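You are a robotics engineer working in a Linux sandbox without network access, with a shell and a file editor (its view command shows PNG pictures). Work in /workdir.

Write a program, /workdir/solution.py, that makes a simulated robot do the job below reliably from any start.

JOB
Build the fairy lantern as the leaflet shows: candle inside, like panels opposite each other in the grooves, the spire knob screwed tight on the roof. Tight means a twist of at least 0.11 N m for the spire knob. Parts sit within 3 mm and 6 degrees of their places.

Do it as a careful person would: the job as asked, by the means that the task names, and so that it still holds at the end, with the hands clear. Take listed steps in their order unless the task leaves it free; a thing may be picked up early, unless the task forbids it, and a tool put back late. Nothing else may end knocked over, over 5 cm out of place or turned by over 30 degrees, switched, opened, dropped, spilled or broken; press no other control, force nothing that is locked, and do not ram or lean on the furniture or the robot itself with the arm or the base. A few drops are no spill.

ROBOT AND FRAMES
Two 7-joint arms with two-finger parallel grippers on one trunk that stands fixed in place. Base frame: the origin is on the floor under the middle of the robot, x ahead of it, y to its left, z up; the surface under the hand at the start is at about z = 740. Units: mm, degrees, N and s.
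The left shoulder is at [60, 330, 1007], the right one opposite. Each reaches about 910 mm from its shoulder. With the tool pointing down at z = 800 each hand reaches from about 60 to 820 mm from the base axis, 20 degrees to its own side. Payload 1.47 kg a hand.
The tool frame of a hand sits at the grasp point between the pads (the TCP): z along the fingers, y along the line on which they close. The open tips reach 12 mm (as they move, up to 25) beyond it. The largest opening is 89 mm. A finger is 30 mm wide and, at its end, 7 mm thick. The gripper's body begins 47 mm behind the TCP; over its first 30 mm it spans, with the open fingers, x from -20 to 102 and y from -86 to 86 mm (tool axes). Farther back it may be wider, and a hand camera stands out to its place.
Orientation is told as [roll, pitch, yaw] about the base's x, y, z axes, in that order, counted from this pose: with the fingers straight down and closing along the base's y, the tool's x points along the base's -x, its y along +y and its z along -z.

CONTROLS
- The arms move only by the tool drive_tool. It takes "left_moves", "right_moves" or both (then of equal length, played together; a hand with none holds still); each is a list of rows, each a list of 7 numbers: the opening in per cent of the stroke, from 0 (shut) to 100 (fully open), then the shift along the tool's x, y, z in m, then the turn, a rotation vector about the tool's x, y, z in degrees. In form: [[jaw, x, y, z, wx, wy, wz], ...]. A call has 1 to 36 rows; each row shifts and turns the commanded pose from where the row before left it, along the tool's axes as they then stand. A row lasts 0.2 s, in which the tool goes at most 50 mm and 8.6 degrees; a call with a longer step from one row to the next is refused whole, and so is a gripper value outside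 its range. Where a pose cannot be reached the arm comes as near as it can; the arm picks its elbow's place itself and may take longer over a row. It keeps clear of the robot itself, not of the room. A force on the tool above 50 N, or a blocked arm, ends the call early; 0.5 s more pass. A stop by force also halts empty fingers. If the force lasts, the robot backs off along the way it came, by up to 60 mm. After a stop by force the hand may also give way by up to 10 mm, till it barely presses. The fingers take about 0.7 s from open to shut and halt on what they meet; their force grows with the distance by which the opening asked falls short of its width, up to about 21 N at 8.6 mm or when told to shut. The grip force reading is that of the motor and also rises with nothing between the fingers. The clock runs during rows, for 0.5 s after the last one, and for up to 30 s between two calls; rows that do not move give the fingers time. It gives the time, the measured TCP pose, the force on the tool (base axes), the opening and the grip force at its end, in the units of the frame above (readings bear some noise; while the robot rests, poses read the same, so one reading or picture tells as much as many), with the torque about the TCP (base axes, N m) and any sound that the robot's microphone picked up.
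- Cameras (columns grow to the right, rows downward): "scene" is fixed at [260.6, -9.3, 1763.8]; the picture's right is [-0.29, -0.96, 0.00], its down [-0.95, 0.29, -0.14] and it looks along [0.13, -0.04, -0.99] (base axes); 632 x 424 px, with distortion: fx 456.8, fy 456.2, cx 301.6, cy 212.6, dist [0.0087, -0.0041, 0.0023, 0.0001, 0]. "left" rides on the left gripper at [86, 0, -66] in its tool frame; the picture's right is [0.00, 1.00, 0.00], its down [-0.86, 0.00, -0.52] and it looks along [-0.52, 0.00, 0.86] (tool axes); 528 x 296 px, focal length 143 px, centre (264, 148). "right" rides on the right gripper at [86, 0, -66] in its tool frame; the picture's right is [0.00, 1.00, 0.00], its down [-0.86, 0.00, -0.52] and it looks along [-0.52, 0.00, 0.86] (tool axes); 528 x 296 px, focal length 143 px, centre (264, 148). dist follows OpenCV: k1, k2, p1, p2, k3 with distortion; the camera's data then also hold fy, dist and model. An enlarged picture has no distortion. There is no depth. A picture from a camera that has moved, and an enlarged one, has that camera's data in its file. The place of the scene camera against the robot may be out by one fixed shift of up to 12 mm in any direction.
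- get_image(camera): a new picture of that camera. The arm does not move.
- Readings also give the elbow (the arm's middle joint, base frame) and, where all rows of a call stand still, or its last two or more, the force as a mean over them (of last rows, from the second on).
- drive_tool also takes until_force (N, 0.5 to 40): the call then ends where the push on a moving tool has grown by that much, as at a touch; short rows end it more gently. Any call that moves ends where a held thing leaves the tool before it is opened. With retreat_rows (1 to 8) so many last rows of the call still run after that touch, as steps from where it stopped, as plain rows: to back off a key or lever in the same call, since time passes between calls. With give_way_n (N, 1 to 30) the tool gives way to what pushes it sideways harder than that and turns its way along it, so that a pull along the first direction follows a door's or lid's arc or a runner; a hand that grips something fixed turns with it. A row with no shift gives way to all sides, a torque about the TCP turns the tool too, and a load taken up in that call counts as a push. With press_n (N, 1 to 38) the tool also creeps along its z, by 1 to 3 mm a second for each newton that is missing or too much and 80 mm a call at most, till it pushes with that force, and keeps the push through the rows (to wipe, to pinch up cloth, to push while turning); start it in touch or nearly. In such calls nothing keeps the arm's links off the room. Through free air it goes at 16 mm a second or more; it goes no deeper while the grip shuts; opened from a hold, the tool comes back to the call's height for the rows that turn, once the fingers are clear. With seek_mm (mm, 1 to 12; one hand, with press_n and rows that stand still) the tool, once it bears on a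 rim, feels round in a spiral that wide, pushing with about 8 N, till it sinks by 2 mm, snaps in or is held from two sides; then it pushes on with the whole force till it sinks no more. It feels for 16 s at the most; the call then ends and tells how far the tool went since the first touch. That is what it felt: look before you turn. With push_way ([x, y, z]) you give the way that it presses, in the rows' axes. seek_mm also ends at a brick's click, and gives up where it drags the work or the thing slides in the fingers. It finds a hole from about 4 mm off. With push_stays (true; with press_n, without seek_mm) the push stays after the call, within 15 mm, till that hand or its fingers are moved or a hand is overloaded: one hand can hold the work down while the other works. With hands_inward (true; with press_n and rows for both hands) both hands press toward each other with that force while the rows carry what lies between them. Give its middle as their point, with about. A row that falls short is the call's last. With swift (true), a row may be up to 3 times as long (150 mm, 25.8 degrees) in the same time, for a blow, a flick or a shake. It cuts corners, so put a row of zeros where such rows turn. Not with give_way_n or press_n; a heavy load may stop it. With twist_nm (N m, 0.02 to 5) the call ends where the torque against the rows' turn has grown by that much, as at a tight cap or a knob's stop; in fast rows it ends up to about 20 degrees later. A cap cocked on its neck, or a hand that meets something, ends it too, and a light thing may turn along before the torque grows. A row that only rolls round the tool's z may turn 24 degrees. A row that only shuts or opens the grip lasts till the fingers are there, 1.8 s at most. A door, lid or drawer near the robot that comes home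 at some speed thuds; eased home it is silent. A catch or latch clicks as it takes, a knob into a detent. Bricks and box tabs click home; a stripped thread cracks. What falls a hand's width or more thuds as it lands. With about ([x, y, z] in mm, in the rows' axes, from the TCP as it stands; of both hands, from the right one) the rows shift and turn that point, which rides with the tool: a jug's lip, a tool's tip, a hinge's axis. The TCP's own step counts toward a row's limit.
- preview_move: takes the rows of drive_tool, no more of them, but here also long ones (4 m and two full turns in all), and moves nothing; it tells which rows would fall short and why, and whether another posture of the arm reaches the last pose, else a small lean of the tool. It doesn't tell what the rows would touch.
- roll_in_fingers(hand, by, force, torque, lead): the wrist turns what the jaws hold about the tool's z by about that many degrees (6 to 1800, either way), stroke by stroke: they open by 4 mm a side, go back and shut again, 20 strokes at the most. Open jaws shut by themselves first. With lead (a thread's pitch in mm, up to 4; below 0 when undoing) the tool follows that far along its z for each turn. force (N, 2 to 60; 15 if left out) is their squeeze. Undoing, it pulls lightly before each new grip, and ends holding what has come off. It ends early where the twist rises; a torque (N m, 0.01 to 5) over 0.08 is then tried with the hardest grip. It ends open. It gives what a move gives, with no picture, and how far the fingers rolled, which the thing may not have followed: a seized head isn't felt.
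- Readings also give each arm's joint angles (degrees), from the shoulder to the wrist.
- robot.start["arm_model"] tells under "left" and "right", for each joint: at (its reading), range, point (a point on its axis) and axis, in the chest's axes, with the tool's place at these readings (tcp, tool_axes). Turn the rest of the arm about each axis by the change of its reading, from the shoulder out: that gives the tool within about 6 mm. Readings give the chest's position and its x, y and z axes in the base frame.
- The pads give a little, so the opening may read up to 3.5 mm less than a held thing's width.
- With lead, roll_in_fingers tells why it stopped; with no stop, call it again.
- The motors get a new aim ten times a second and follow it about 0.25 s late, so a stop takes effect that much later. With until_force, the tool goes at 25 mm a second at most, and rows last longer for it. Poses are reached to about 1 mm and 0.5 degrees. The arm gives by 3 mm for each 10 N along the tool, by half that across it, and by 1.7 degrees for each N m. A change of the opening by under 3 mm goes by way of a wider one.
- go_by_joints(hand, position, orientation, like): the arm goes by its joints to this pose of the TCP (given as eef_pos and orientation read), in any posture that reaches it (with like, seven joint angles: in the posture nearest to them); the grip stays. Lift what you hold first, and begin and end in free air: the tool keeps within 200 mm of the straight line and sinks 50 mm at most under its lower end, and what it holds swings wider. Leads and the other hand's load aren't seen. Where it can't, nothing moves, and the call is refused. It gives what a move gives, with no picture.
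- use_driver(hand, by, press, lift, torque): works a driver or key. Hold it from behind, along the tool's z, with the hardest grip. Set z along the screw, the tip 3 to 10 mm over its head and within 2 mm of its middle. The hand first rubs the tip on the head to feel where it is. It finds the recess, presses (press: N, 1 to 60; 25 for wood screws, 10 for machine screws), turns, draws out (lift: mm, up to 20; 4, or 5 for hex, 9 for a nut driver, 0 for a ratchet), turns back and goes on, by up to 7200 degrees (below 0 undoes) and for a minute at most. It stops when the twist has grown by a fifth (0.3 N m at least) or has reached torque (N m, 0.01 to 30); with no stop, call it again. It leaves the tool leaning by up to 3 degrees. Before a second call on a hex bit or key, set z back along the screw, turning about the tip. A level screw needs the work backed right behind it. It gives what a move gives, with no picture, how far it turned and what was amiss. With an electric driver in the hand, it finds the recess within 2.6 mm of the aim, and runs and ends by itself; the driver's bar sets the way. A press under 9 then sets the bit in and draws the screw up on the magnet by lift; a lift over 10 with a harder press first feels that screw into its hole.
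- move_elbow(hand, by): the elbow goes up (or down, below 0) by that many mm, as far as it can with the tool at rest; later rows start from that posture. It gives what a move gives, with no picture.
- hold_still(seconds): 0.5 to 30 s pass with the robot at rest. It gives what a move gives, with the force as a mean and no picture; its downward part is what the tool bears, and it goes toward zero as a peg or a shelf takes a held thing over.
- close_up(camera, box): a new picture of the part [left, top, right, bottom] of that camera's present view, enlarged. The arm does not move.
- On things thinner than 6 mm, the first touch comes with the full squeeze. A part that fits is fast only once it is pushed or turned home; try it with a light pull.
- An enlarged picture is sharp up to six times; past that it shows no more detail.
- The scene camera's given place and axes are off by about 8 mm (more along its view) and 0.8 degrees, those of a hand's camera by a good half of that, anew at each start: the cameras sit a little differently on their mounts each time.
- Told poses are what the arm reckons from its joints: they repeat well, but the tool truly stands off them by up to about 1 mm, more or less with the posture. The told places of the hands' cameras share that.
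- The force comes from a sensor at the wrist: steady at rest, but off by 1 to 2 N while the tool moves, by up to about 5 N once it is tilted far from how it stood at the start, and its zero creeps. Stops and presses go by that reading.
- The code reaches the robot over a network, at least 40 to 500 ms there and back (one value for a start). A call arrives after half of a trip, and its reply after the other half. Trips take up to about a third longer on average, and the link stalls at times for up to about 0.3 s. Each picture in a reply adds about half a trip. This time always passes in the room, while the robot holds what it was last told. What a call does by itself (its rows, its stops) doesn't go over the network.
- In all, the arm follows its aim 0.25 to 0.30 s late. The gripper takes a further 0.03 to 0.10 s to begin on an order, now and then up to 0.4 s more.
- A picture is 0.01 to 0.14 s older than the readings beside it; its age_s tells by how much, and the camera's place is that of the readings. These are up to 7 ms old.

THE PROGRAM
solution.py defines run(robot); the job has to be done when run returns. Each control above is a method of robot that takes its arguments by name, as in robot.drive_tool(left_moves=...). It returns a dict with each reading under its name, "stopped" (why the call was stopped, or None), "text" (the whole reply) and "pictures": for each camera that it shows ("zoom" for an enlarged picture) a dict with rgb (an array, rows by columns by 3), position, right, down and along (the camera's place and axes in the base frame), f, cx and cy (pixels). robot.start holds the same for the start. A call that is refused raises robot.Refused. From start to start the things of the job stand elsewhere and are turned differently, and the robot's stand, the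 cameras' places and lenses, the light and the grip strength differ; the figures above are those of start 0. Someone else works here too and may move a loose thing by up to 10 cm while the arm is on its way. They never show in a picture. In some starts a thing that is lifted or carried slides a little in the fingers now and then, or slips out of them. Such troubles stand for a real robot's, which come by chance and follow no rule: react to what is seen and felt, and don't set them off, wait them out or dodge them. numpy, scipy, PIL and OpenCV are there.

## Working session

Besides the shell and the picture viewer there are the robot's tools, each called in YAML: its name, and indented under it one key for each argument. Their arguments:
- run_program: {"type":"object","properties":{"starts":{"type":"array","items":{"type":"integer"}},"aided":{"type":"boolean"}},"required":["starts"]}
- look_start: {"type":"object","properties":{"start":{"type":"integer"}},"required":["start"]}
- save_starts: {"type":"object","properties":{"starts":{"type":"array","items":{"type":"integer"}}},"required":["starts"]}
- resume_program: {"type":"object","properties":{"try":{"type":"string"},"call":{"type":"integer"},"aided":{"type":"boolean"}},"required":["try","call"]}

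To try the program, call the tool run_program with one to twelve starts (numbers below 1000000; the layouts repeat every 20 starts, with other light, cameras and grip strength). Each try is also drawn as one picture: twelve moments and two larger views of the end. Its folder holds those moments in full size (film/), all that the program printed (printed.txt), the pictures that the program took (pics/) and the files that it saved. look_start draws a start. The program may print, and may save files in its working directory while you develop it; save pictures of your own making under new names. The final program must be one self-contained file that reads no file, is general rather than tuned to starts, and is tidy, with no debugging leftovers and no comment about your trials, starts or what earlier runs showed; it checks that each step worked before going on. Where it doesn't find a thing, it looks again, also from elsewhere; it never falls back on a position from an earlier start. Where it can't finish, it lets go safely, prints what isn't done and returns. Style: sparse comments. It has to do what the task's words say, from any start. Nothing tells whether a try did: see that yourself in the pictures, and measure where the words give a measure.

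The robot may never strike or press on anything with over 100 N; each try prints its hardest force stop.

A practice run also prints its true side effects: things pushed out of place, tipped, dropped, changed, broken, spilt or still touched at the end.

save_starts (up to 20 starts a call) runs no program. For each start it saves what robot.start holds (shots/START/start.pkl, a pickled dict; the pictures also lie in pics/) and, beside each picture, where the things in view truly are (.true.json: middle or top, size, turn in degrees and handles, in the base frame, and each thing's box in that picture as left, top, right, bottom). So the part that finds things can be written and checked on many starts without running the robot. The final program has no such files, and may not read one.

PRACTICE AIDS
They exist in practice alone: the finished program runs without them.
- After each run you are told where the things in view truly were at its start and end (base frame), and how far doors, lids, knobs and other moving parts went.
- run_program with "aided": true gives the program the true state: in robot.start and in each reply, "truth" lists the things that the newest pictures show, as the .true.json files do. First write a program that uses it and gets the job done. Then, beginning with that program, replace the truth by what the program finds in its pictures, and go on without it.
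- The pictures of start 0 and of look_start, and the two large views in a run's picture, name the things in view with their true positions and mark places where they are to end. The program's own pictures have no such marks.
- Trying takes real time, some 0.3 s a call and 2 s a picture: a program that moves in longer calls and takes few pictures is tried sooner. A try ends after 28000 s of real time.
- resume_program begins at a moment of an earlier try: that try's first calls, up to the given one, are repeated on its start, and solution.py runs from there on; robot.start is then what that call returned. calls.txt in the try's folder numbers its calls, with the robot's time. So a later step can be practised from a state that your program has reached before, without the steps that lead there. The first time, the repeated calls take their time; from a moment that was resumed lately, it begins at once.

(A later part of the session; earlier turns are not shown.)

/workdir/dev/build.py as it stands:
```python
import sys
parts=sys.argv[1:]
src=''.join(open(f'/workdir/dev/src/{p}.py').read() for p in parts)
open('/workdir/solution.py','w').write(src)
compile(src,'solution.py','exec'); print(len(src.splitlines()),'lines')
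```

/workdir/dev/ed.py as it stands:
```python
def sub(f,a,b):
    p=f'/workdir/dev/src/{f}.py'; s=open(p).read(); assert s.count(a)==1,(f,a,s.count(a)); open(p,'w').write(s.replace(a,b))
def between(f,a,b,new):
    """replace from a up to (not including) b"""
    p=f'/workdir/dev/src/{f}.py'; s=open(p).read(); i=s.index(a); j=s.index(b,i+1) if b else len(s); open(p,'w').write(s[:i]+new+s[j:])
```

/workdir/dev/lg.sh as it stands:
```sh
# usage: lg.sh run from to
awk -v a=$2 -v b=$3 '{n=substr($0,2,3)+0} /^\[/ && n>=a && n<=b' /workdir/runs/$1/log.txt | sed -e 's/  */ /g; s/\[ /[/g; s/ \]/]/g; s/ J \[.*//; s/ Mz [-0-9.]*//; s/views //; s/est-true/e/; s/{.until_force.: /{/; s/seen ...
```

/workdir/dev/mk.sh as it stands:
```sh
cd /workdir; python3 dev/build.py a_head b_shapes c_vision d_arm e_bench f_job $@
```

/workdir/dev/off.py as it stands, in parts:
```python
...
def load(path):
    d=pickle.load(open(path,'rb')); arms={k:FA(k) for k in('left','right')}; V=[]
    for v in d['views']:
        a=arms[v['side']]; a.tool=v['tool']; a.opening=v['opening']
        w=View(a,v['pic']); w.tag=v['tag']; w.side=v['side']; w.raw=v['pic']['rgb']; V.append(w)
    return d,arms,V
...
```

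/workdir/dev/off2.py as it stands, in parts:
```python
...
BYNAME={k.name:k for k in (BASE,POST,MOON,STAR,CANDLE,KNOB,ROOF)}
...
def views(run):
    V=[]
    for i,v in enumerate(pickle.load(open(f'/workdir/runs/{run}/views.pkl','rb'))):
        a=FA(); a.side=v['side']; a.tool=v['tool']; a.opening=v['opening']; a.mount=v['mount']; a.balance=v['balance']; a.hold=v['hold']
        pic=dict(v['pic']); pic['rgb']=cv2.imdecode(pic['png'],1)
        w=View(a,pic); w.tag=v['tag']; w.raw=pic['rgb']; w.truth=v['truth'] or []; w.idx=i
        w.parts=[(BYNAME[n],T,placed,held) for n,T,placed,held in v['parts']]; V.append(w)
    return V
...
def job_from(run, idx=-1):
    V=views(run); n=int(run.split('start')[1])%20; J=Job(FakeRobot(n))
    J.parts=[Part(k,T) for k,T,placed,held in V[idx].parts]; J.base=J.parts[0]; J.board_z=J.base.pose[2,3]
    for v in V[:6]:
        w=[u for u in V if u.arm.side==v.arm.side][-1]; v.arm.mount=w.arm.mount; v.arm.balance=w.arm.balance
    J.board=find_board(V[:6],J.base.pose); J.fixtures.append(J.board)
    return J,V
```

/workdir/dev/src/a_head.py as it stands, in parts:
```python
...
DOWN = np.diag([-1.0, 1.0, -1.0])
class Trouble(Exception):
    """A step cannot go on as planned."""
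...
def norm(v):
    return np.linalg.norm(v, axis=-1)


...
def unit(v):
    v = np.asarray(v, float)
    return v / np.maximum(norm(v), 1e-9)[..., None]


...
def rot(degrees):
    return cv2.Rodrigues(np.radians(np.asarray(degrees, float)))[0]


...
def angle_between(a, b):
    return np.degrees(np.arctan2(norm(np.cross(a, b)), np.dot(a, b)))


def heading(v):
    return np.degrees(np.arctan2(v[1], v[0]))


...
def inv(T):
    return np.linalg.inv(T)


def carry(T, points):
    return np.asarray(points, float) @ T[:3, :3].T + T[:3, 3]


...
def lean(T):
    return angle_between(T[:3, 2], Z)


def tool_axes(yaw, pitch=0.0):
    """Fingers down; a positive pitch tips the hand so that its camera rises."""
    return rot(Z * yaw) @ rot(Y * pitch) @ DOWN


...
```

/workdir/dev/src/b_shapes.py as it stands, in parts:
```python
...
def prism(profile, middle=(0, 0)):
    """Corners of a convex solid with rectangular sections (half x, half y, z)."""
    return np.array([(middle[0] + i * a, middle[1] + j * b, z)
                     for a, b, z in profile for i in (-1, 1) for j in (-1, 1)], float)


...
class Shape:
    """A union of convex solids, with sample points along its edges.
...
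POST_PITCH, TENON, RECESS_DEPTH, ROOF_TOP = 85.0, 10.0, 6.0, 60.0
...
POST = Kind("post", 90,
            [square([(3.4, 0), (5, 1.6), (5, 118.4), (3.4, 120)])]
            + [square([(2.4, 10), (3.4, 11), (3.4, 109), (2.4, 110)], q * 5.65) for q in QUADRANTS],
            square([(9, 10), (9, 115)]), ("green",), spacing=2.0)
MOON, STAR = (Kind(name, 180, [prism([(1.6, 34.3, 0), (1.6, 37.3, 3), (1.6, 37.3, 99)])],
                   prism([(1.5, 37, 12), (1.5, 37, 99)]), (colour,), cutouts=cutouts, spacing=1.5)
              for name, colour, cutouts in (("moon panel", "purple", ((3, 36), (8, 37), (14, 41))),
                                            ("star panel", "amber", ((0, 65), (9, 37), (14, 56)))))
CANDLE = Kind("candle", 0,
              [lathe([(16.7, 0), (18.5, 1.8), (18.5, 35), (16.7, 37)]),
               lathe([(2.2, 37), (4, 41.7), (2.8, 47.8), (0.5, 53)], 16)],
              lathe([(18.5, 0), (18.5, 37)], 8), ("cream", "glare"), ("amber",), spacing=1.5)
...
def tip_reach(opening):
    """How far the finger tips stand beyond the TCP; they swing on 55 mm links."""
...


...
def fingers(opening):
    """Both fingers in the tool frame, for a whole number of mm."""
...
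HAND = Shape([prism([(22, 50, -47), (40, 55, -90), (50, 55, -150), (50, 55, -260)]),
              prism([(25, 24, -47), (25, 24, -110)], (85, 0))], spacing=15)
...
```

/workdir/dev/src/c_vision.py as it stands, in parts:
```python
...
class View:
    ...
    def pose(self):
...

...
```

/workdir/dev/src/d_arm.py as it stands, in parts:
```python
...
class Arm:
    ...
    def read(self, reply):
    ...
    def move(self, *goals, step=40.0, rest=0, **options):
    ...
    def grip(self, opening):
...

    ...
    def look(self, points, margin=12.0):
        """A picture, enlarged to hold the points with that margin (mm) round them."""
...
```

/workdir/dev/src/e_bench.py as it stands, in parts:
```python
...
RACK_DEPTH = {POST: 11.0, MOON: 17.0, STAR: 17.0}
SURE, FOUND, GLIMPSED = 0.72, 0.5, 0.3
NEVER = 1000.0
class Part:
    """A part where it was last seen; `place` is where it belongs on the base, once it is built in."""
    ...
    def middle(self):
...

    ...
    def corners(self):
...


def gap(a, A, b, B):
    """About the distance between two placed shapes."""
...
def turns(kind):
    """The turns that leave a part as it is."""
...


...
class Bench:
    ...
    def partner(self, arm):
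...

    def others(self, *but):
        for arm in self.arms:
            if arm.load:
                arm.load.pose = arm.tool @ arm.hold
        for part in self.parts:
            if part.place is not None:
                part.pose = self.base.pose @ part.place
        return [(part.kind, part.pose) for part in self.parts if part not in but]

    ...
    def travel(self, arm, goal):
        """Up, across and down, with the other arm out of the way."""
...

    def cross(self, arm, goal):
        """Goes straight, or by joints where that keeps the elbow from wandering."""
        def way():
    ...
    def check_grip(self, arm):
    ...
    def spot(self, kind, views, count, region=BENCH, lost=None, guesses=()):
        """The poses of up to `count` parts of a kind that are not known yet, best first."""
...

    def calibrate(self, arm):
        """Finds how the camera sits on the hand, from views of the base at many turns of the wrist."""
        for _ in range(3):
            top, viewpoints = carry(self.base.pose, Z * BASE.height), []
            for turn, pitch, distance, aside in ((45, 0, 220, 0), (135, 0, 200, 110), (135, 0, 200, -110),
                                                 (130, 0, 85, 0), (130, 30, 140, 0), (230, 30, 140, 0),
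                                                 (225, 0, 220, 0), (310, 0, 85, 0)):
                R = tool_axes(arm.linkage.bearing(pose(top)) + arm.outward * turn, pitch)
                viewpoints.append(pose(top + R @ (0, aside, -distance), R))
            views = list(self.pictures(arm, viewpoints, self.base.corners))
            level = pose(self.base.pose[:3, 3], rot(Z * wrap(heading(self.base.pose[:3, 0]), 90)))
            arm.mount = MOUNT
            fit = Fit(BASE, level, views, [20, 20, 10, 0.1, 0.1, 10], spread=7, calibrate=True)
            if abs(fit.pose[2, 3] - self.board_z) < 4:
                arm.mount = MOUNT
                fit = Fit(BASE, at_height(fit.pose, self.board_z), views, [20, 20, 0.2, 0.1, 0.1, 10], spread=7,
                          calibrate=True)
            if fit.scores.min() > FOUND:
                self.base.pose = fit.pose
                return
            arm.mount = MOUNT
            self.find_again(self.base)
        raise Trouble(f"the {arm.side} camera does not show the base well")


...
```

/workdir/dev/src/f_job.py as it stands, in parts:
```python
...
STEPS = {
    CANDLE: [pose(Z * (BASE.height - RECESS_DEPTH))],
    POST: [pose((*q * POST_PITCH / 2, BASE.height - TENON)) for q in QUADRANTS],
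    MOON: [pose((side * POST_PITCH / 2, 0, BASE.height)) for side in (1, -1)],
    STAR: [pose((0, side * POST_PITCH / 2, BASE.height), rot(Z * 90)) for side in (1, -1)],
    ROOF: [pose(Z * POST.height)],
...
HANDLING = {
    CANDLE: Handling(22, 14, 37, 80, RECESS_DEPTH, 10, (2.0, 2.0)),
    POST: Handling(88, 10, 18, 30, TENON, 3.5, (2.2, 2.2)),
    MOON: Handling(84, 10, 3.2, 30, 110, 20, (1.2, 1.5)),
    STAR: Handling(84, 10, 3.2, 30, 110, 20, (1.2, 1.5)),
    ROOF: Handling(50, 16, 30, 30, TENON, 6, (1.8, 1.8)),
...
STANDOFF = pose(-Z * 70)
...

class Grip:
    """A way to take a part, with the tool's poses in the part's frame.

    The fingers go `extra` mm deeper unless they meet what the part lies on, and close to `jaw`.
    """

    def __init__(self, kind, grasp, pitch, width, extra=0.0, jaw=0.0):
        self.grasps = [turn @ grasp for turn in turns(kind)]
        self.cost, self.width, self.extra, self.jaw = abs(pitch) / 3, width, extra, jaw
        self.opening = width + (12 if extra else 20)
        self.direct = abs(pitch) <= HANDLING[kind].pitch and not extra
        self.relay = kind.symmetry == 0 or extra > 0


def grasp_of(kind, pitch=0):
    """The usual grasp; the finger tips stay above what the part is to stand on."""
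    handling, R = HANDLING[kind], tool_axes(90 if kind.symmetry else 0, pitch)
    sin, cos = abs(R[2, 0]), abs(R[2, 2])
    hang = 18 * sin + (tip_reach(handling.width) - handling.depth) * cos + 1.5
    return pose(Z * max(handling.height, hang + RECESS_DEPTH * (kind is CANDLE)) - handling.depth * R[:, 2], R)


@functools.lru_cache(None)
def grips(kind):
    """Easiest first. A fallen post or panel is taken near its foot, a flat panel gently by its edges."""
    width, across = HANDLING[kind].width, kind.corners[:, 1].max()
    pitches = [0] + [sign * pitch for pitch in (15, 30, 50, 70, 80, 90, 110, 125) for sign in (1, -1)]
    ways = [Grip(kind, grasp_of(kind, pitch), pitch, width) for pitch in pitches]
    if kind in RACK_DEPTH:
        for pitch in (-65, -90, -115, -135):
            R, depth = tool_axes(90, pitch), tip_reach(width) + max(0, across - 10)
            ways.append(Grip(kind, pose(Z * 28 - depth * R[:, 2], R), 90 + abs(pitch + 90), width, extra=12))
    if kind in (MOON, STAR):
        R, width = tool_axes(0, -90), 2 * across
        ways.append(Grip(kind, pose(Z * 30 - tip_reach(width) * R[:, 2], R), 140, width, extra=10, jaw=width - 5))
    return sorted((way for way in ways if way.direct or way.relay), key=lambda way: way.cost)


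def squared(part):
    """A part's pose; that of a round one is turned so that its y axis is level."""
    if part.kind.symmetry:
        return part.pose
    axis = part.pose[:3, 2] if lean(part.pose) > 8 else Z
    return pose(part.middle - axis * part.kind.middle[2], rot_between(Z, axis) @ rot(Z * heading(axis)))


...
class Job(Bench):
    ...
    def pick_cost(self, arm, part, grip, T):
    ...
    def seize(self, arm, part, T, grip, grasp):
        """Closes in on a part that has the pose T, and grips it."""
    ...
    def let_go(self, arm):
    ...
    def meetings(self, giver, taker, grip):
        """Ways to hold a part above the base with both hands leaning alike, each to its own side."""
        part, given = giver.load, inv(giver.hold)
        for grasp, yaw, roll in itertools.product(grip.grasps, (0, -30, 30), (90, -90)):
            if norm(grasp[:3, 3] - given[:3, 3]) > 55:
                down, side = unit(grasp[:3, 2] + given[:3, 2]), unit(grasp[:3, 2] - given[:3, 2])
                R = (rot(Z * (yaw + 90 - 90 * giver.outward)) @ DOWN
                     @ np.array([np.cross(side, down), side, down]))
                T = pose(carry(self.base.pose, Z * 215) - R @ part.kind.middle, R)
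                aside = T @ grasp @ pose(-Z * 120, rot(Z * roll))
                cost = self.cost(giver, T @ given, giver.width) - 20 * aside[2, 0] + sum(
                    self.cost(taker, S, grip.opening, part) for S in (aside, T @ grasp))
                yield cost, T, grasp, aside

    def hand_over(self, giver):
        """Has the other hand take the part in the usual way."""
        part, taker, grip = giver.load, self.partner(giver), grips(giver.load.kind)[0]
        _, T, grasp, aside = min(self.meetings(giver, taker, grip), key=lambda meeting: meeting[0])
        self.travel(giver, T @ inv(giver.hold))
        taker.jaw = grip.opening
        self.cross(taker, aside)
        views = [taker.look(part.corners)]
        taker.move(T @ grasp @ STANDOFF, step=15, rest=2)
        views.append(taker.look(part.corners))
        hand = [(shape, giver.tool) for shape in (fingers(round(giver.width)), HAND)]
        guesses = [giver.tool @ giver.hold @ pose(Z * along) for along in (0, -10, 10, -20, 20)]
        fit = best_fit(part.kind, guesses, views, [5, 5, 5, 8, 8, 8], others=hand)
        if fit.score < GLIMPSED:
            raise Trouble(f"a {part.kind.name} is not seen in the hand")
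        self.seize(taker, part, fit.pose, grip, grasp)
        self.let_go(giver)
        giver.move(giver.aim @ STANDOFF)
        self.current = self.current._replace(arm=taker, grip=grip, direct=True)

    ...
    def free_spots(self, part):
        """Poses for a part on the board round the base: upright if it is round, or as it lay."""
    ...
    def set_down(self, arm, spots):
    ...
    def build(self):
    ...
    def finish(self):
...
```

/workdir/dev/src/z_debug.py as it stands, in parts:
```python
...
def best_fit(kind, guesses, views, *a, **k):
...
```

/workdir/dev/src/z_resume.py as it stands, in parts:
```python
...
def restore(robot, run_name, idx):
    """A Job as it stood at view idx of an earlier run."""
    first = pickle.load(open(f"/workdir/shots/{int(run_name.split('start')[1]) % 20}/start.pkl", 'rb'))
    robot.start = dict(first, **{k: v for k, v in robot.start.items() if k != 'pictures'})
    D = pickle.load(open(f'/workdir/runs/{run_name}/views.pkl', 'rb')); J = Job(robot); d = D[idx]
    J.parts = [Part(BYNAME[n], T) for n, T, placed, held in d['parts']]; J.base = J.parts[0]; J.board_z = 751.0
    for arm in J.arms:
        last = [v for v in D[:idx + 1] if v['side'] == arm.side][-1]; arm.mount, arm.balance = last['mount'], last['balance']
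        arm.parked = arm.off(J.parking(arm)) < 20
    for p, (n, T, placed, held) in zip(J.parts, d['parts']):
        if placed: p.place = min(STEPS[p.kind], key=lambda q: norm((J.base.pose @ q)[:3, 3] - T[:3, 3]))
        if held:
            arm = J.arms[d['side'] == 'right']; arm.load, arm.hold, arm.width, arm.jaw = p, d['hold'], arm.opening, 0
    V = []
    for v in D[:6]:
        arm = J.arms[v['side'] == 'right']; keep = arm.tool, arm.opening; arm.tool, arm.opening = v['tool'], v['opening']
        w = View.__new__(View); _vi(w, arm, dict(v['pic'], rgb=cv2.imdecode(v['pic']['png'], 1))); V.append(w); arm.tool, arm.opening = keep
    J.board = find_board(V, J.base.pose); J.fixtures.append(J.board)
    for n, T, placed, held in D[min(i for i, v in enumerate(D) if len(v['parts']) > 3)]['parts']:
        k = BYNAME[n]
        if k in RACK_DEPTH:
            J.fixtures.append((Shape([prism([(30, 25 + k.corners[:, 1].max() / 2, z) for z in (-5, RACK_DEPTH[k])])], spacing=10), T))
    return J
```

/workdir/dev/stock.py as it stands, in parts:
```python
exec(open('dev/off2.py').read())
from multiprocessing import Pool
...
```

View /tmp/m1.png

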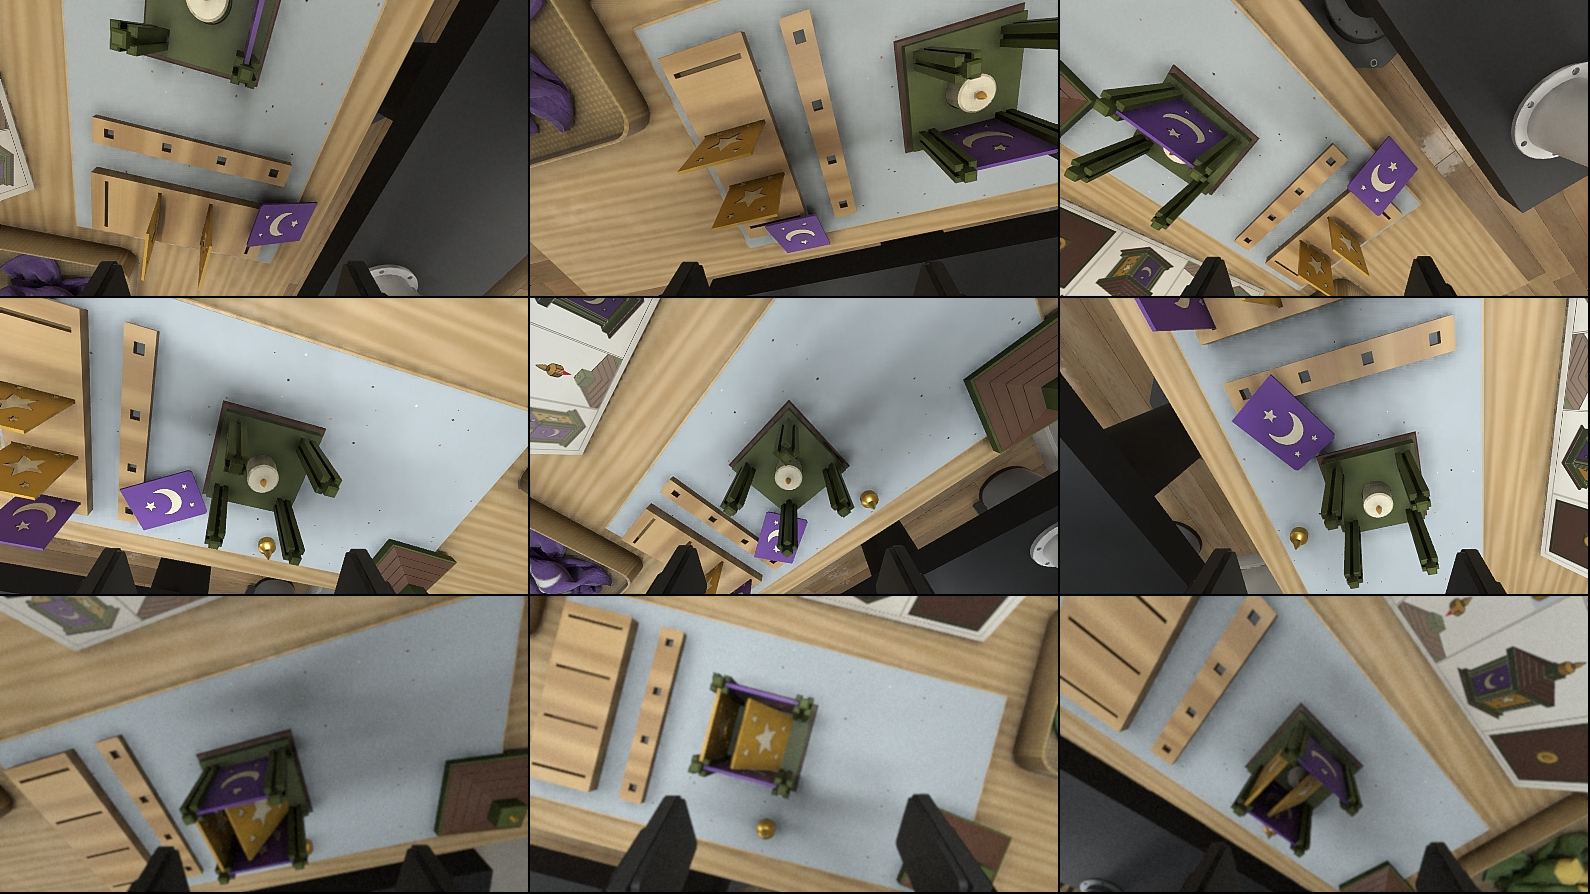

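```bash
cd /workdir; sh dev/lg.sh 019_start400 196 216 190; echo; sh dev/lg.sh 019_start405 228 250 190 | grep -v inspect; echo;  sh dev/lg.sh 019_start401 246 266 190
```

```text
[201 460] fit post [55, 56] sc 0.81 [81 86] moved [0.8 0.3 -0.8 -0 -0.2 0] [446.2 -14.1 966] lean 134.6 yaw 60.4 | e [0.2 -0.1 0] tilt 45 yaw -120.0
[204 467] seize left tcp [459.7 9.3 992.3] yaw 150 tip [-39.5 22.4] w 18.0 F [0.1 0 0.2]
[207 473] hand_over done 
[212 484] track_load slid -0.0 [401.9 27.4 844.3] lean 179.8 yaw 89.8 | e [-0.1 0.4 0.3] tilt 0 yaw -90.0 
[212 484] fit base [57] sc 0.83 [84] moved [0.2 1.1 0.1 -0 0 -0] [445.2 -14 761] lean 0.0 yaw -0.1 | e [0.2 1 0] tilt 0 yaw -90.0
[214 488] drive 6 {6.0} STOPPED left tcp [402.9 28.2 866.6] yaw -180 tip [-0.2 -0.3] w 18.0 F [-0.1 0.1 -0.2]
[215 492] drive 14 {'press_n': 8, 'give_way_n': 1.5} left tcp [403.8 27.7 858.7] yaw -180 tip [0 -0.3] w 18.0 F [-0.6 0.7 7.8]
[215 492] put dz 120.0 left tcp [403.8 27.7 858.7] yaw -180 tip [0 -0.3] w 18.0 F [-0.6 0.7 7.8]

[232 467] fit post [66, 67] sc 0.81 [81 87] moved [1.7 0.4 0.6 -0 2.4 -0] [546 -63 964.5] lean 47.3 yaw 59.9 | e [-0 0 0.5] tilt 47 yaw -30.0
[235 472] seize left tcp [560 -38.5 990.5] yaw 150 tip [-40.9 23.6] w 17.9 F [0.6 0.2 0.6]
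[238 477] hand_over done 
[243 487] track_load slid 0.0 [502.9 -22 845] lean 0.2 yaw -0.2 | e [-0.1 1 0] tilt 0 yaw -90.0 
[243 487] fit base [68] sc 0.82 [83] moved [-0.5 -0 0.1 0 0 0.1] [544.8 -64.6 761] lean 0.0 yaw 0.1 | e [-0.2 0.4 0] tilt 0 yaw -90.0
[245 490] drive 6 {6.0} STOPPED left tcp [502.5 -21.9 867.3] yaw 90 tip [-0 -0.1] w 17.9 F [0 -0.1 -0.3]
[246 493] drive 14 {'press_n': 8, 'give_way_n': 1.5} left tcp [502.4 -22.4 859.4] yaw 90 tip [0.2 -0.1] w 17.9 F [-0.6 0.6 7.6]
[246 493] put dz 0.0 left tcp [502.4 -22.4 859.4] yaw 90 tip [0.2 -0.1] w 17.9 F [-0.6 0.6 7.6]

[251 549] fit moon [72, 73] sc 0.82 [86 82] moved [0.6 0.5 -7.4 0.7 0.4 -0.3] [543.6 88.2 967.5] lean 45.1 yaw 89.7 | e [-0.4 1.2 1.5] tilt 45 yaw 180.0
[254 556] seize left tcp [544.4 119.7 999.2] yaw 180 tip [-44.8 0.3] w 3.3 F [0.8 2.7 -1.3]
[257 560] hand_over done 
[262 570] track_load slid 0.0 [501.6 85.7 944.6] lean 0.0 yaw 0.1 | e [-0.4 0.7 0.6] tilt 0 yaw 90.0 
[262 570] fit base [74] sc 0.78 [79] moved [-0.4 -0.3 0.1 0 0 -0.1] [544.1 85.2 760.9] lean 0.0 yaw -0.2 | e [-0.9 0.2 -0.1] tilt 0 yaw -90.0
[264 578] drive 26 {6.0} STOPPED left tcp [502.2 84.5 866.2] yaw 90 tip [-0.1 -0] w 3.3 F [0.6 -0.1 -0.5]
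[264 578] put dz 1.1 left tcp [502.2 84.5 866.2] yaw 90 tip [-0.1 -0] w 3.3 F [0.6 -0.1 -0.5]
```

```bash
cd /workdir; cp -r dev/src dev/src_v19; python3 - <<'E'
exec(open('dev/ed.py').read())
between('f_job','class Grip:','def squared(','''class Grip:
    """A way to take a part, with the tool's poses in the part's frame.

    The fingers go `extra` mm deeper unless they meet what the part lies on, and close to `jaw`.
    """

    def __init__(self, kind, grasp, cost, width, direct, extra=0.0, jaw=0.0):
        self.grasps = [turn @ grasp for turn in turns(kind)]
        self.cost, self.width, self.direct, self.extra, self.jaw = cost, width, direct, extra, jaw
        self.opening = width + (12 if extra else 20)
        self.relay = kind.symmetry == 0 or (extra > 0 and bool(second_grasps(kind, grasp, width)))


def grasp_of(kind, pitch=0):
    """The usual grasp; the finger tips stay above what the part is to stand on."""
    handling, R = HANDLING[kind], tool_axes(90 if kind.symmetry else 0, pitch)
    sin, cos = abs(R[2, 0]), abs(R[2, 2])
    hang = 18 * sin + (tip_reach(handling.width) - handling.depth) * cos + 1.5
    return pose(Z * max(handling.height, hang + RECESS_DEPTH * (kind is CANDLE)) - handling.depth * R[:, 2], R)


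def second_grasps(kind, first, width):
    """The usual grasps for which a first hand, open by `width`, leaves room."""
    pairs = list(itertools.product((fingers(round(width)), HAND), (fingers(round(HANDLING[kind].width + 20)), HAND)))
    return [grasp for grasp in (turn @ grasp_of(kind) for turn in turns(kind))
            if 60 < angle_between(first[:3, 2], grasp[:3, 2]) < 140
            and all(gap(one, first, other, grasp) > 4 for one, other in pairs)]


@functools.lru_cache(None)
def grips(kind):
    """Easiest first. A fallen post or panel is taken from the side, a panel also gently by its edges."""
    width, across = HANDLING[kind].width, kind.corners[:, 1].max()
    pitches = [0] + [sign * pitch for pitch in (15, 30, 50, 70, 80, 90, 110, 125) for sign in (1, -1)]
    ways = [Grip(kind, grasp_of(kind, pitch), abs(pitch) / 3, width, abs(pitch) <= HANDLING[kind].pitch)
            for pitch in pitches]
    for height, pitch, sign in itertools.product((28, 48, 68), (65, 90, 115, 135), (1, -1)):
        cost = 20 + (height + abs(pitch - 90)) / 3
        if kind in RACK_DEPTH:
            R, depth = tool_axes(90, sign * pitch), tip_reach(width) + max(0, across - 10)
            ways.append(Grip(kind, pose(Z * height - depth * R[:, 2], R), cost, width, False, extra=12))
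        if kind in (MOON, STAR):
            R, depth = tool_axes(0, sign * pitch), tip_reach(2 * across)
            ways.append(Grip(kind, pose(Z * height - depth * R[:, 2], R), cost + 15, 2 * across, False, extra=10,
                             jaw=2 * across - 5))
    return sorted((way for way in ways if way.direct or way.relay), key=lambda way: way.cost)


''')
between('f_job','        for grasp, yaw, roll in itertools.product(grip.grasps','    def hand_over','''        for grasp, yaw, roll in itertools.product(second_grasps(part.kind, given, giver.width), (0, -30, 30), (90, -90)):
            down, side = unit(grasp[:3, 2] + given[:3, 2]), unit(grasp[:3, 2] - given[:3, 2])
            R = rot(Z * (yaw + 90 - 90 * giver.outward)) @ DOWN @ np.array([np.cross(side, down), side, down])
            T = pose(carry(self.base.pose, Z * 215) - R @ part.kind.middle, R)
            aside = T @ grasp @ pose(-Z * 120, rot(Z * roll))
            cost = self.cost(giver, T @ given, giver.width) - 20 * aside[2, 0] + sum(
                self.cost(taker, S, grip.opening, part) for S in (aside, T @ grasp))
            yield cost, T, grasp, aside

''')
between('e_bench','''        for part in self.parts:
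            if part.kind in RACK_DEPTH:
                stand''','    def calibrate','''        self.fixtures += self.racks()

    def racks(self):
        """The racks of the posts and of the panels, as blocks round the feet of what stands in them."""
        feet = collections.defaultdict(list)
        for part in self.parts:
            if part.kind in RACK_DEPTH and lean(part.pose) < 15:
                depth, half = RACK_DEPTH[part.kind], part.kind.corners.max(0) + 10
                foot = pose((*part.pose[:2, 3], self.board_z), rot(Z * heading(part.pose[:3, 0])))
                feet[depth].append(carry(foot, prism([(max(half[0], 19), half[1], z) for z in (-5, depth)])))
        return [(Shape([np.vstack(corners)], spacing=8), np.eye(4)) for corners in feet.values()]

''')
s=open('dev/off2.py').read()
s=s.replace("    return J,V","""    for p,(k,T,pl,h) in zip(J.parts,V[idx].parts):
        if pl: p.place=min(STEPS[k],key=lambda q:norm((J.base.pose@q)[:3,3]-T[:3,3]))
    first=[v for v in V if len(v.parts)>3]
    if first:
        keep=J.parts; J.parts=[Part(k,T) for k,T,pl,h in first[0].parts]; J.fixtures+=J.racks(); J.parts=keep
    return J,V""")
open('dev/off2.py','w').write(s)
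between('z_resume',"    for n, T, placed, held in D[min(","    return J","""    keep = J.parts; J.parts = [Part(BYNAME[n], T) for n, T, _, _ in D[min(i for i, v in enumerate(D) if len(v['parts']) > 3)]['parts']]
    J.fixtures += J.racks(); J.parts = keep
""")
E
cat > /tmp/a.py <<'E'
exec(open('dev/off2.py').read())
def gd(g):
    G=g.grasps[0]; return f"w{g.width:.0f} tip{carry(G,Z*tip_reach(g.width))[1:].round()} z{G[:3,2].round(1)} x{G[:3,0].round(1)} c{g.cost:.0f}"
t=time.time()
for k in (POST,MOON):
    print(k.name,len(grips(k)),time.time()-t)
    for g in grips(k):
        if g.extra: print('  ',gd(g),len(second_grasps(k,g.grasps[0],g.width)))
for run,kind in (('019_start400',MOON),('019_start405',MOON),('019_start411',STAR)):
    V=views(run); F=[v for v in V if v.tag=='find_again'][-3:]
    J,V=job_from(run,-1)
    lost=[p for p,(k,T,pl,h) in zip(J.parts,F[0].parts) if k is kind and abs(T[2,3]-J.board_z)<1e-6]
    lost=[p for p,(k,T,pl,h) in zip(J.parts,F[0].parts) if k is kind and not pl and lean(T)<1e-3][0]
    x,y=lost.middle[:2] if run!='019_start405' else (460,40)
    lost.pose=J.spot(kind,[V[v.idx] for v in F],1,(x-190,x+190,y-190,y+190),lost)[0]; print(run,lost.middle,lean(lost.pose))
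    t=time.time(); R=[]
    for g in grips(kind):
        for arm in J.arms:
            c=min(J.pick_cost(arm,lost,g,lost.pose@G) for G in g.grasps)
            if c<NEVER: R.append((round(c+g.cost),arm.side,gd(g)))
    for r in sorted(R)[:5]: print('  ',*r)
    print(time.time()-t)
    pickle.dump(lost.pose,open(f'/tmp/{run}.pkl','wb'))
E
python3 /tmp/a.py
```

```text
post 22 0.06096792221069336
   w18 tip[ 0. 28.] z[-0. -1. -0.] x[-0. -0.  1.] c29 4
   w18 tip[ 0. 28.] z[ 0.  1. -0.] x[-0. -0. -1.] c29 4
   w18 tip[ 0. 48.] z[-0. -1. -0.] x[-0. -0.  1.] c36 3
   w18 tip[ 0. 48.] z[ 0.  1. -0.] x[-0. -0. -1.] c36 4
   w18 tip[ 0. 28.] z[ 0.   0.9 -0.4] x[-0.  -0.4 -0.9] c38 4
   w18 tip[ 0. 28.] z[-0.  -0.9  0.4] x[0.  0.4 0.9] c38 4
   w18 tip[ 0. 28.] z[0.  0.9 0.4] x[ 0.   0.4 -0.9] c38 4
   w18 tip[ 0. 68.] z[-0. -1. -0.] x[-0. -0.  1.] c43 4
   w18 tip[ 0. 68.] z[ 0.  1. -0.] x[-0. -0. -1.] c43 3
   w18 tip[ 0. 28.] z[-0.  -0.7  0.7] x[0.  0.7 0.7] c44 4
   w18 tip[ 0. 28.] z[0.  0.7 0.7] x[ 0.   0.7 -0.7] c44 4
   w18 tip[ 0. 48.] z[-0.  -0.9  0.4] x[0.  0.4 0.9] c44 4
   w18 tip[ 0. 48.] z[0.  0.9 0.4] x[ 0.   0.4 -0.9] c44 4
   w18 tip[ 0. 48.] z[-0.  -0.7  0.7] x[0.  0.7 0.7] c51 4
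   w18 tip[ 0. 48.] z[0.  0.7 0.7] x[ 0.   0.7 -0.7] c51 4
   w18 tip[ 0. 68.] z[-0.  -0.9 -0.4] x[-0.  -0.4  0.9] c51 4
   w18 tip[ 0. 68.] z[ 0.   0.9 -0.4] x[-0.  -0.4 -0.9] c51 4
moon panel 46 0.1565699577331543
   w3 tip[27. 28.] z[-0. -1. -0.] x[-0. -0.  1.] c29 1
   w3 tip[-27.  28.] z[ 0.  1. -0.] x[-0. -0. -1.] c29 2
   w3 tip[27. 48.] z[-0. -1. -0.] x[-0. -0.  1.] c36 1
   w3 tip[-27.  48.] z[ 0.  1. -0.] x[-0. -0. -1.] c36 2
   w3 tip[25. 40.] z[-0.  -0.9 -0.4] x[-0.  -0.4  0.9] c38 1
   w3 tip[-25.  40.] z[ 0.   0.9 -0.4] x[-0.  -0.4 -0.9] c38 2
   w3 tip[25. 16.] z[-0.  -0.9  0.4] x[0.  0.4 0.9] c38 2
   w3 tip[-25.  16.] z[0.  0.9 0.4] x[ 0.   0.4 -0.9] c38 2
   w3 tip[27. 68.] z[-0. -1. -0.] x[-0. -0.  1.] c43 1
   w3 tip[-27.  68.] z[ 0.  1. -0.] x[-0. -0. -1.] c43 2
   w3 tip[19.  9.] z[-0.  -0.7  0.7] x[0.  0.7 0.7] c44 2
   w3 tip[-19.   9.] z[0.  0.7 0.7] x[ 0.   0.7 -0.7] c44 2
   w3 tip[25. 36.] z[-0.  -0.9  0.4] x[0.  0.4 0.9] c44 2
   w3 tip[-25.  36.] z[0.  0.9 0.4] x[ 0.   0.4 -0.9] c44 2
   w75 tip[ 0. 28.] z[-1.  0. -0.] x[-0.  0.  1.] c44 2
   w75 tip[ 0. 28.] z[ 1.  0. -0.] x[-0.  0. -1.] c44 2
   w75 tip[ 0. 48.] z[-1.  0. -0.] x[-0.  0.  1.] c51 2
   w75 tip[ 0. 48.] z[ 1.  0. -0.] x[-0.  0. -1.] c51 2
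   w3 tip[19. 29.] z[-0.  -0.7  0.7] x[0.  0.7 0.7] c51 2
   w3 tip[-19.  29.] z[0.  0.7 0.7] x[ 0.   0.7 -0.7] c51 2
   w3 tip[25. 56.] z[-0.  -0.9  0.4] x[0.  0.4 0.9] c51 2
   w3 tip[-25.  56.] z[0.  0.9 0.4] x[ 0.   0.4 -0.9] c51 2
   w75 tip[ 0. 28.] z[ 0.9  0.  -0.4] x[-0.4  0.  -0.9] c53 2
   w75 tip[ 0. 28.] z[-0.9  0.   0.4] x[0.4 0.  0.9] c53 2
   w75 tip[ 0. 28.] z[0.9 0.  0.4] x[ 0.4  0.  -0.9] c53 2
   w3 tip[19. 49.] z[-0.  -0.7  0.7] x[0.  0.7 0.7] c58 2
   w3 tip[-19.  49.] z[0.  0.7 0.7] x[ 0.   0.7 -0.7] c58 2
   w75 tip[ 0. 68.] z[-1.  0. -0.] x[-0.  0.  1.] c58 2
   w75 tip[ 0. 68.] z[ 1.  0. -0.] x[-0.  0. -1.] c58 2
   w75 tip[ 0. 28.] z[-0.7  0.   0.7] x[0.7 0.  0.7] c59 2
   w75 tip[ 0. 28.] z[0.7 0.  0.7] x[ 0.7  0.  -0.7] c59 2
   w75 tip[ 0. 48.] z[ 0.9  0.  -0.4] x[-0.4  0.  -0.9] c59 2
   w75 tip[ 0. 48.] z[-0.9  0.   0.4] x[0.4 0.  0.9] c59 2
   w75 tip[ 0. 48.] z[0.9 0.  0.4] x[ 0.4  0.  -0.9] c59 2
   w75 tip[ 0. 48.] z[-0.7  0.   0.7] x[0.7 0.  0.7] c66 2
   w75 tip[ 0. 48.] z[0.7 0.  0.7] x[ 0.7  0.  -0.7] c66 2
   w75 tip[ 0. 68.] z[ 0.9  0.  -0.4] x[-0.4  0.  -0.9] c66 2
   w75 tip[ 0. 68.] z[-0.9  0.   0.4] x[0.4 0.  0.9] c66 2
   w75 tip[ 0. 68.] z[0.9 0.  0.4] x[ 0.4  0.  -0.9] c66 2
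   w75 tip[ 0. 68.] z[-0.7  0.   0.7] x[0.7 0.  0.7] c73 2
   w75 tip[ 0. 68.] z[0.7 0.  0.7] x[ 0.7  0.  -0.7] c73 2
019_start400 [291.3 221.7 761.7] 114.49820728244808
   71 right w75 tip[ 0. 28.] z[-0.9  0.   0.4] x[0.4 0.  0.9] c53
   88 right w75 tip[ 0. 68.] z[-0.9  0.   0.4] x[0.4 0.  0.9] c66
   91 right w75 tip[ 0. 68.] z[0.9 0.  0.4] x[ 0.4  0.  -0.9] c66
   96 right w75 tip[ 0. 48.] z[-0.9  0.   0.4] x[0.4 0.  0.9] c59
   97 left w75 tip[ 0. 28.] z[-0.9  0.   0.4] x[0.4 0.  0.9] c53
0.22780585289001465
019_start405 [457.7  46.7 760.4] 83.48644983862286
   74 right w75 tip[ 0. 48.] z[-1.  0. -0.] x[-0.  0.  1.] c51
   75 right w75 tip[ 0. 68.] z[-1.  0. -0.] x[-0.  0.  1.] c58
   99 left w75 tip[ 0. 68.] z[ 0.9  0.  -0.4] x[-0.4  0.  -0.9] c66
   99 right w75 tip[ 0. 68.] z[ 0.9  0.  -0.4] x[-0.4  0.  -0.9] c66
   113 left w75 tip[ 0. 48.] z[-1.  0. -0.] x[-0.  0.  1.] c51
0.22345876693725586
019_start411 [ 443.7 -125.   816.4] 29.22929518901752
0.3570690155029297
```

```bash
cd /workdir; grep -n "def second_grasps\|def racks\|def meetings" dev/src/*.py; sed -n '/def meetings/,/# ---.*putting/p;/def step/,/def build/p' dev/src/f_job.py
```

```text
dev/src/e_bench.py:341:    def racks(self):
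dev/src/f_job.py:57:def second_grasps(kind, first, width):
dev/src/f_job.py:198:    def meetings(self, giver, taker, grip):
    def meetings(self, giver, taker, grip):
        """Ways to hold a part above the base with both hands leaning alike, each to its own side."""
        part, given = giver.load, inv(giver.hold)
        for grasp, yaw, roll in itertools.product(second_grasps(part.kind, given, giver.width), (0, -30, 30), (90, -90)):
            down, side = unit(grasp[:3, 2] + given[:3, 2]), unit(grasp[:3, 2] - given[:3, 2])
            R = rot(Z * (yaw + 90 - 90 * giver.outward)) @ DOWN @ np.array([np.cross(side, down), side, down])
            T = pose(carry(self.base.pose, Z * 215) - R @ part.kind.middle, R)
            aside = T @ grasp @ pose(-Z * 120, rot(Z * roll))
            cost = self.cost(giver, T @ given, giver.width) - 20 * aside[2, 0] + sum(
                self.cost(taker, S, grip.opening, part) for S in (aside, T @ grasp))
            yield cost, T, grasp, aside

    def hand_over(self, giver):
        """Has the other hand take the part in the usual way."""
        part, taker, grip = giver.load, self.partner(giver), grips(giver.load.kind)[0]
        _, T, grasp, aside = min(self.meetings(giver, taker, grip), key=lambda meeting: meeting[0])
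        self.travel(giver, T @ inv(giver.hold))
        taker.jaw = grip.opening
        self.cross(taker, aside)
        views = [taker.look(part.corners)]
        taker.move(T @ grasp @ STANDOFF, step=15, rest=2)
        views.append(taker.look(part.corners))
        hand = [(shape, giver.tool) for shape in (fingers(round(giver.width)), HAND)]
        guesses = [giver.tool @ giver.hold @ pose(Z * along) for along in (0, -10, 10, -20, 20)]
        fit = best_fit(part.kind, guesses, views, [5, 5, 5, 8, 8, 8], others=hand)
        if fit.score < GLIMPSED:
            raise Trouble(f"a {part.kind.name} is not seen in the hand")
        self.seize(taker, part, fit.pose, grip, grasp)
        self.let_go(giver)
        giver.move(giver.aim @ STANDOFF)
        self.current = self.current._replace(arm=taker, grip=grip, direct=True)

    # ------------------------------------------------------------ putting
    def step(self, kind):
        if not any(arm.load for arm in self.arms):
            self.fetch(kind)
        if not self.current.direct:
            if kind.symmetry == 0:
                return self.set_down(self.current.arm, self.free_spots(self.current.part))
            self.hand_over(self.current.arm)
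        arm, part, place = self.current.arm, self.current.part, self.current.place
        if not self.on_stud(part):
            self.put(arm, place)
        if kind is KNOB:
            self.screw(arm)
        else:
            self.let_go(arm)
        self.review(arm, self.inspect(arm, part, place))

    def build(self):
```

```bash
cd /workdir; python3 - <<'E'
exec(open('dev/ed.py').read())
between('f_job','    def meetings(','    # ------------------------------------------------------------ putting','''    def meetings(self, giver, taker, grip):
        """Ways to hold a part above the base with both hands leaning alike, each to its own side."""
        part, given = giver.load, inv(giver.hold)
        for grasp, yaw, roll in itertools.product(second_grasps(part.kind, given, giver.width), (0, -30, 30), (90, -90)):
            down, side = unit(grasp[:3, 2] + given[:3, 2]), unit(grasp[:3, 2] - given[:3, 2])
            R = rot(Z * (yaw + 90 - 90 * giver.outward)) @ DOWN @ np.array([np.cross(side, down), side, down])
            T = pose(carry(self.base.pose, Z * 215) - R @ part.kind.middle, R)
            aside = T @ grasp @ pose(-Z * 120, rot(Z * roll))
            cost = self.cost(giver, T @ given, giver.width) - 20 * aside[2, 0] + sum(
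                self.cost(taker, S, grip.opening, part) for S in (aside, T @ grasp))
            if cost < NEVER / 2:
                yield cost, T, grasp, aside

    def hand_over(self, giver):
        """Has the other hand take the part in the usual way; returns whether there was a way."""
        part, taker, grip = giver.load, self.partner(giver), grips(giver.load.kind)[0]
        meeting = min(self.meetings(giver, taker, grip), key=lambda meeting: meeting[0], default=None)
        if not meeting:
            return False
        _, T, grasp, aside = meeting
        self.travel(giver, T @ inv(giver.hold))
        taker.jaw = grip.opening
        self.cross(taker, aside)
        views = [taker.look(part.corners)]
        taker.move(T @ grasp @ STANDOFF, step=15, rest=2)
        views.append(taker.look(part.corners))
        hand = [(shape, giver.tool) for shape in (fingers(round(giver.width)), HAND)]
        guesses = [giver.tool @ giver.hold @ pose(Z * along) for along in (0, -10, 10, -20, 20)]
        fit = best_fit(part.kind, guesses, views, [5, 5, 5, 8, 8, 8], others=hand)
        self.check_grip(giver)
        if fit.score < GLIMPSED:
            return False
        giver.hold = inv(giver.tool) @ fit.pose
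        if not leaves_room(part.kind, inv(giver.hold), giver.width, grasp):
            raise Trouble("the hands would be in each other's way")
        self.seize(taker, part, fit.pose, grip, grasp)
        self.let_go(giver)
        giver.move(giver.aim @ STANDOFF)
        self.current = self.current._replace(arm=taker, grip=grip, direct=True)
        return True

''')
between('f_job','def second_grasps(','@functools.lru_cache(None)\ndef grips','''def leaves_room(kind, first, width, second):
    """Whether a hand that holds a part, open by `width`, leaves room for the other to grasp it too."""
    pairs = itertools.product((fingers(round(width)), HAND), (fingers(round(HANDLING[kind].width + 20)), HAND))
    return 60 < angle_between(first[:3, 2], second[:3, 2]) < 140 and all(
        gap(one, first, other, second) > 4 for one, other in pairs)


def second_grasps(kind, first, width):
    return [grasp for grasp in (turn @ grasp_of(kind) for turn in turns(kind)) if leaves_room(kind, first, width, grasp)]


''')
sub('f_job','''        if not self.current.direct:
            if kind.symmetry == 0:
                return self.set_down(self.current.arm, self.free_spots(self.current.part))
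            self.hand_over(self.current.arm)
''','''        if not self.current.direct and not (kind.symmetry and self.hand_over(self.current.arm)):
            return self.set_down(self.current.arm, self.free_spots(self.current.part))
''')
E
cat > dev/src/z_cont.py <<'E'

def _run(robot):
    name, idx = open('/workdir/dev/cont.txt').read().split()
    J = restore(robot, name, int(idx)); J.explore = lambda: None
    try: J.build(); print('The lantern is built.')
    except (Trouble, robot.Refused) as t: print('Stopped', t)
    J.finish()
E
python3 - <<'E'
import pickle
for r in ('019_start400','019_start405'):
    D=pickle.load(open(f'/workdir/runs/{r}/views.pkl','rb')); print(r,[(i,d['tag']) for i,d in enumerate(D)][-9:])
E
tail -12 runs/019_start400/calls.txt; sh dev/lg.sh 019_start405 264 295 120 | grep -v "fit "; sed -n 270,276p runs/019_start405/calls.txt
```

```text
019_start400 [(63, 'put'), (64, 'inspect'), (65, 'inspect'), (66, 'examine'), (67, 'examine'), (68, 'fetch'), (69, 'find_again'), (70, 'find_again'), (71, 'find_again')]
019_start405 [(74, 'find_again'), (75, 'find_again'), (76, 'find_again'), (77, 'examine'), (78, 'examine'), (79, 'fetch'), (80, 'put'), (81, 'inspect'), (82, 'inspect')]
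256 586.7 s drive_tool
257 590.0 s go_by_joints
258 592.4 s drive_tool
259 596.6 s drive_tool
260 597.0 s close_up
261 600.4 s drive_tool
262 600.8 s close_up
263 604.0 s go_by_joints
264 605.5 s drive_tool
265 605.9 s close_up
266 623.8 s go_by_joints
267 626.1 s drive_tool
[264 527] SOUND ['heard: thud']
[264 527] NOTE forced drop moon row 14 of 21 [513.5 -44 906.1]
[264 527] TROUBLE in cross : a moon slipped out of the fingers
[273 541] find_again [457.7 46.7 760.4] lean 83.5 yaw 90.1 | e [0.7 -0.3 0.4] tilt 83 yaw -152.0 cpu 16.5
[273 541] plan moon cost 10.0 left at [427.1 197.3 802.7] pitch 0 w 3 -> [-42.5 0 20] 
[278 569] plan moon cost 10.0 left at [426 197.6 803.4] pitch 0 w 3 -> [-42.5 0 20] 
[283 579] seize left tcp [422.2 197.5 848.4] yaw 90 tip [-0.1 -4.8] w 3.2 F [0.5 -0.2 -0.3]
[286 585] track_load slid 3.1 [503.3 -65.7 941.6] lean 0.2 yaw 0.1 | e [0.3 0.3 -0.4] tilt 0 yaw -90.0 
[288 592] drive 26 {6.0} STOPPED left tcp [501.4 -65.1 869] yaw 90 tip [-0.2 -0.2] w 3.2 F [0.2 0 0.8]
[288 592] put dz 0.3 left tcp [501.4 -65.1 869] yaw 90 tip [-0.2 -0.2] w 3.2 F [0.2 0 0.8]
[294 602] inspect ok 
[294 602] TROUBLE in plan : no hand can take a moon to its place
[294 602] TROUBLE in plan : no hand can take a moon to its place
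[294 602] TROUBLE in plan : no hand can take a moon to its place
[294 602] TROUBLE in plan : no hand can take a moon to its place
[294 602] TROUBLE in plan : no hand can take a moon to its place
[294 602] TROUBLE in plan : no hand can take a moon to its place
[294 602] TROUBLE in plan : no hand can take a moon to its place
[294 602] TROUBLE in plan : no hand can take a moon to its place
270 537.4 s close_up
271 540.2 s go_by_joints
272 541.4 s drive_tool
273 541.5 s close_up
274 562.1 s drive_tool
275 566.2 s drive_tool
276 566.3 s close_up
```

```bash
cd /workdir; echo "019_start400 71" > dev/cont.txt; sh dev/mk.sh z_debug z_resume z_cont
```

```text
1643 lines
```

resume_program:
  try: "019_start400"
  call: 264
  aided: true

```text
start 400: the program ran to its end; ended at 3386 s after 1220 calls; force stops 0; side effects: none; picture: runs/020_start400/film.png
truly, at the start (base frame, mm): electric candle middle [289.0, -199.0, 777.0], turned -52.0 degrees; grooved post middle [330.0, 145.0, 813.0], turned -90.0 degrees; grooved post middle [400.0, 145.0, 813.0], turned -90.0 degrees; grooved post middle [470.0, 145.0, 813.0], turned -90.0 degrees; grooved post middle [540.0, 145.0, 813.0], turned -90.0 degrees; moon panel middle [327.0, 247.0, 803.0], turned -90.0 degrees; star panel middle [397.0, 247.0, 803.0], turned -90.0 degrees; moon panel middle [537.0, 247.0, 803.0], turned -90.0 degrees; star panel middle [467.0, 247.0, 803.0], turned -90.0 degrees; lantern roof middle [531.0, -205.0, 785.0], turned 75.0 degrees; spire knob middle [475.0, -333.0, 770.0], turned -38.0 degrees; lantern base middle [445.0, -15.0, 761.0], turned -90.0 degrees; lantern project board middle [435.0, -15.0, 754.0], turned -90.0 degrees; purple t-shirt middle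 [625.0, 494.0, 775.0], its own corners (two of the hem, then the upper outer ends) [[668.0, 494.0, 745.0], [625.0, 510.0, 745.0], [576.0, 574.0, 745.0], [636.0, 388.0, 747.0]], the middle of its top edge [575.0, 469.0, 745.0], 20% lying open; shirt basket middle [620.0, 490.0, 765.0], turned -90.0 degrees; lantern leaflet middle [774.0, 67.0, 873.0], turned -82.0 degrees
truly, at the end (base frame, mm): grooved post middle [489.0, 28.0, 821.0], turned -90.0 degrees; grooved post middle [402.0, -57.0, 821.0], turned 0.0 degrees; grooved post middle [488.0, -58.0, 821.0], turned 90.0 degrees; grooved post middle [403.0, 29.0, 821.0], turned -90.0 degrees; moon panel middle [489.0, -16.0, 820.0], turned 90.0 degrees; star panel middle [446.0, 29.0, 820.0], turned -1.0 degrees; moon panel middle [402.0, -14.0, 820.0], turned -90.0 degrees; star panel middle [444.0, -58.0, 820.0], turned 0.0 degrees; lantern roof middle [445.0, -15.0, 905.0], turned -91.0 degrees; spire knob middle [445.0, -15.0, 950.0], turned 156.0 degrees; green t-shirt middle [615.0, -524.0, 775.0], its own corners (two of the hem, then the upper outer ends) [[572.0, -524.0, 745.0], [615.0, -540.0, 745.0], [664.0, -604.0, 745.0], [604.0, -418.0, 747.0]], the middle of its top edge [665.0, -499.0, 745.0], 20% lying open; shirt basket middle [620.0, -520.0, 765.0], turned -90.0 degrees; purple t-shirt middle [625.0, 494.0, 775.0], its own corners (two of the hem, then the upper outer ends) [[668.0, 494.0, 745.0], [625.0, 510.0, 745.0], [576.0, 574.0, 745.0], [636.0, 388.0, 747.0]], the middle of its top edge [575.0, 469.0, 745.0], 20% lying open; shirt basket middle [620.0, 490.0, 765.0], turned -90.0 degrees
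Trying again: a moon panel is not where it was.
Trying again: a spire knob slipped out of the fingers.
Trying again: a spire knob slipped out of the fingers.
Trying again: a spire knob slipped out of the fingers.
The lantern is built.
t 3386 calls 1220 cpu 180
```

```bash
cd /workdir; echo "019_start405 76" > dev/cont.txt; python3 dev/summ.py 020 | cut -c1-200
```

```text
== 020_start400 The lantern is built.
   [ 4 613] TROUBLE in examine : a moon panel is not where it was
   [ 11 626] find_again [291.5 221.8 761.6] lean 114.5 yaw -2.2 | est-true [-0.5 0.8 -0.4] tilt 115 yaw -90.0 cpu 15.4
    moon/r/p115/c132 relay
   [ 36 702] hand_over done 
    moon/r/p115/c129; star/l; star/l; roof/r;
   [125 915] STOP drive_tool stopped in row 14 (right hand): the held thing left the tool; the commanded pose is now the measured one
   [125 915] TROUBLE in cross : a spire knob slipped out of the fingers
   [133 928] find_again [ 489.9 -198.1 760.3] lean 113.6 yaw -44.6 | est-true [-0.1 0.9 -0.7] tilt 118 yaw -30.0 cpu 11.5
    spir/l/p-110/c116 relay
   [734 2214] TROUBLE in fetch : a spire knob slipped out of the fingers
   [742 2229] find_again [ 440.5 -191.3 764.8] lean 88.2 yaw -40.9 | est-true [-1.5 -0.3 -0.2] tilt 90 yaw -41.0 cpu 10.2
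    spir/l/p90/c104 relay [1218  3377]
```

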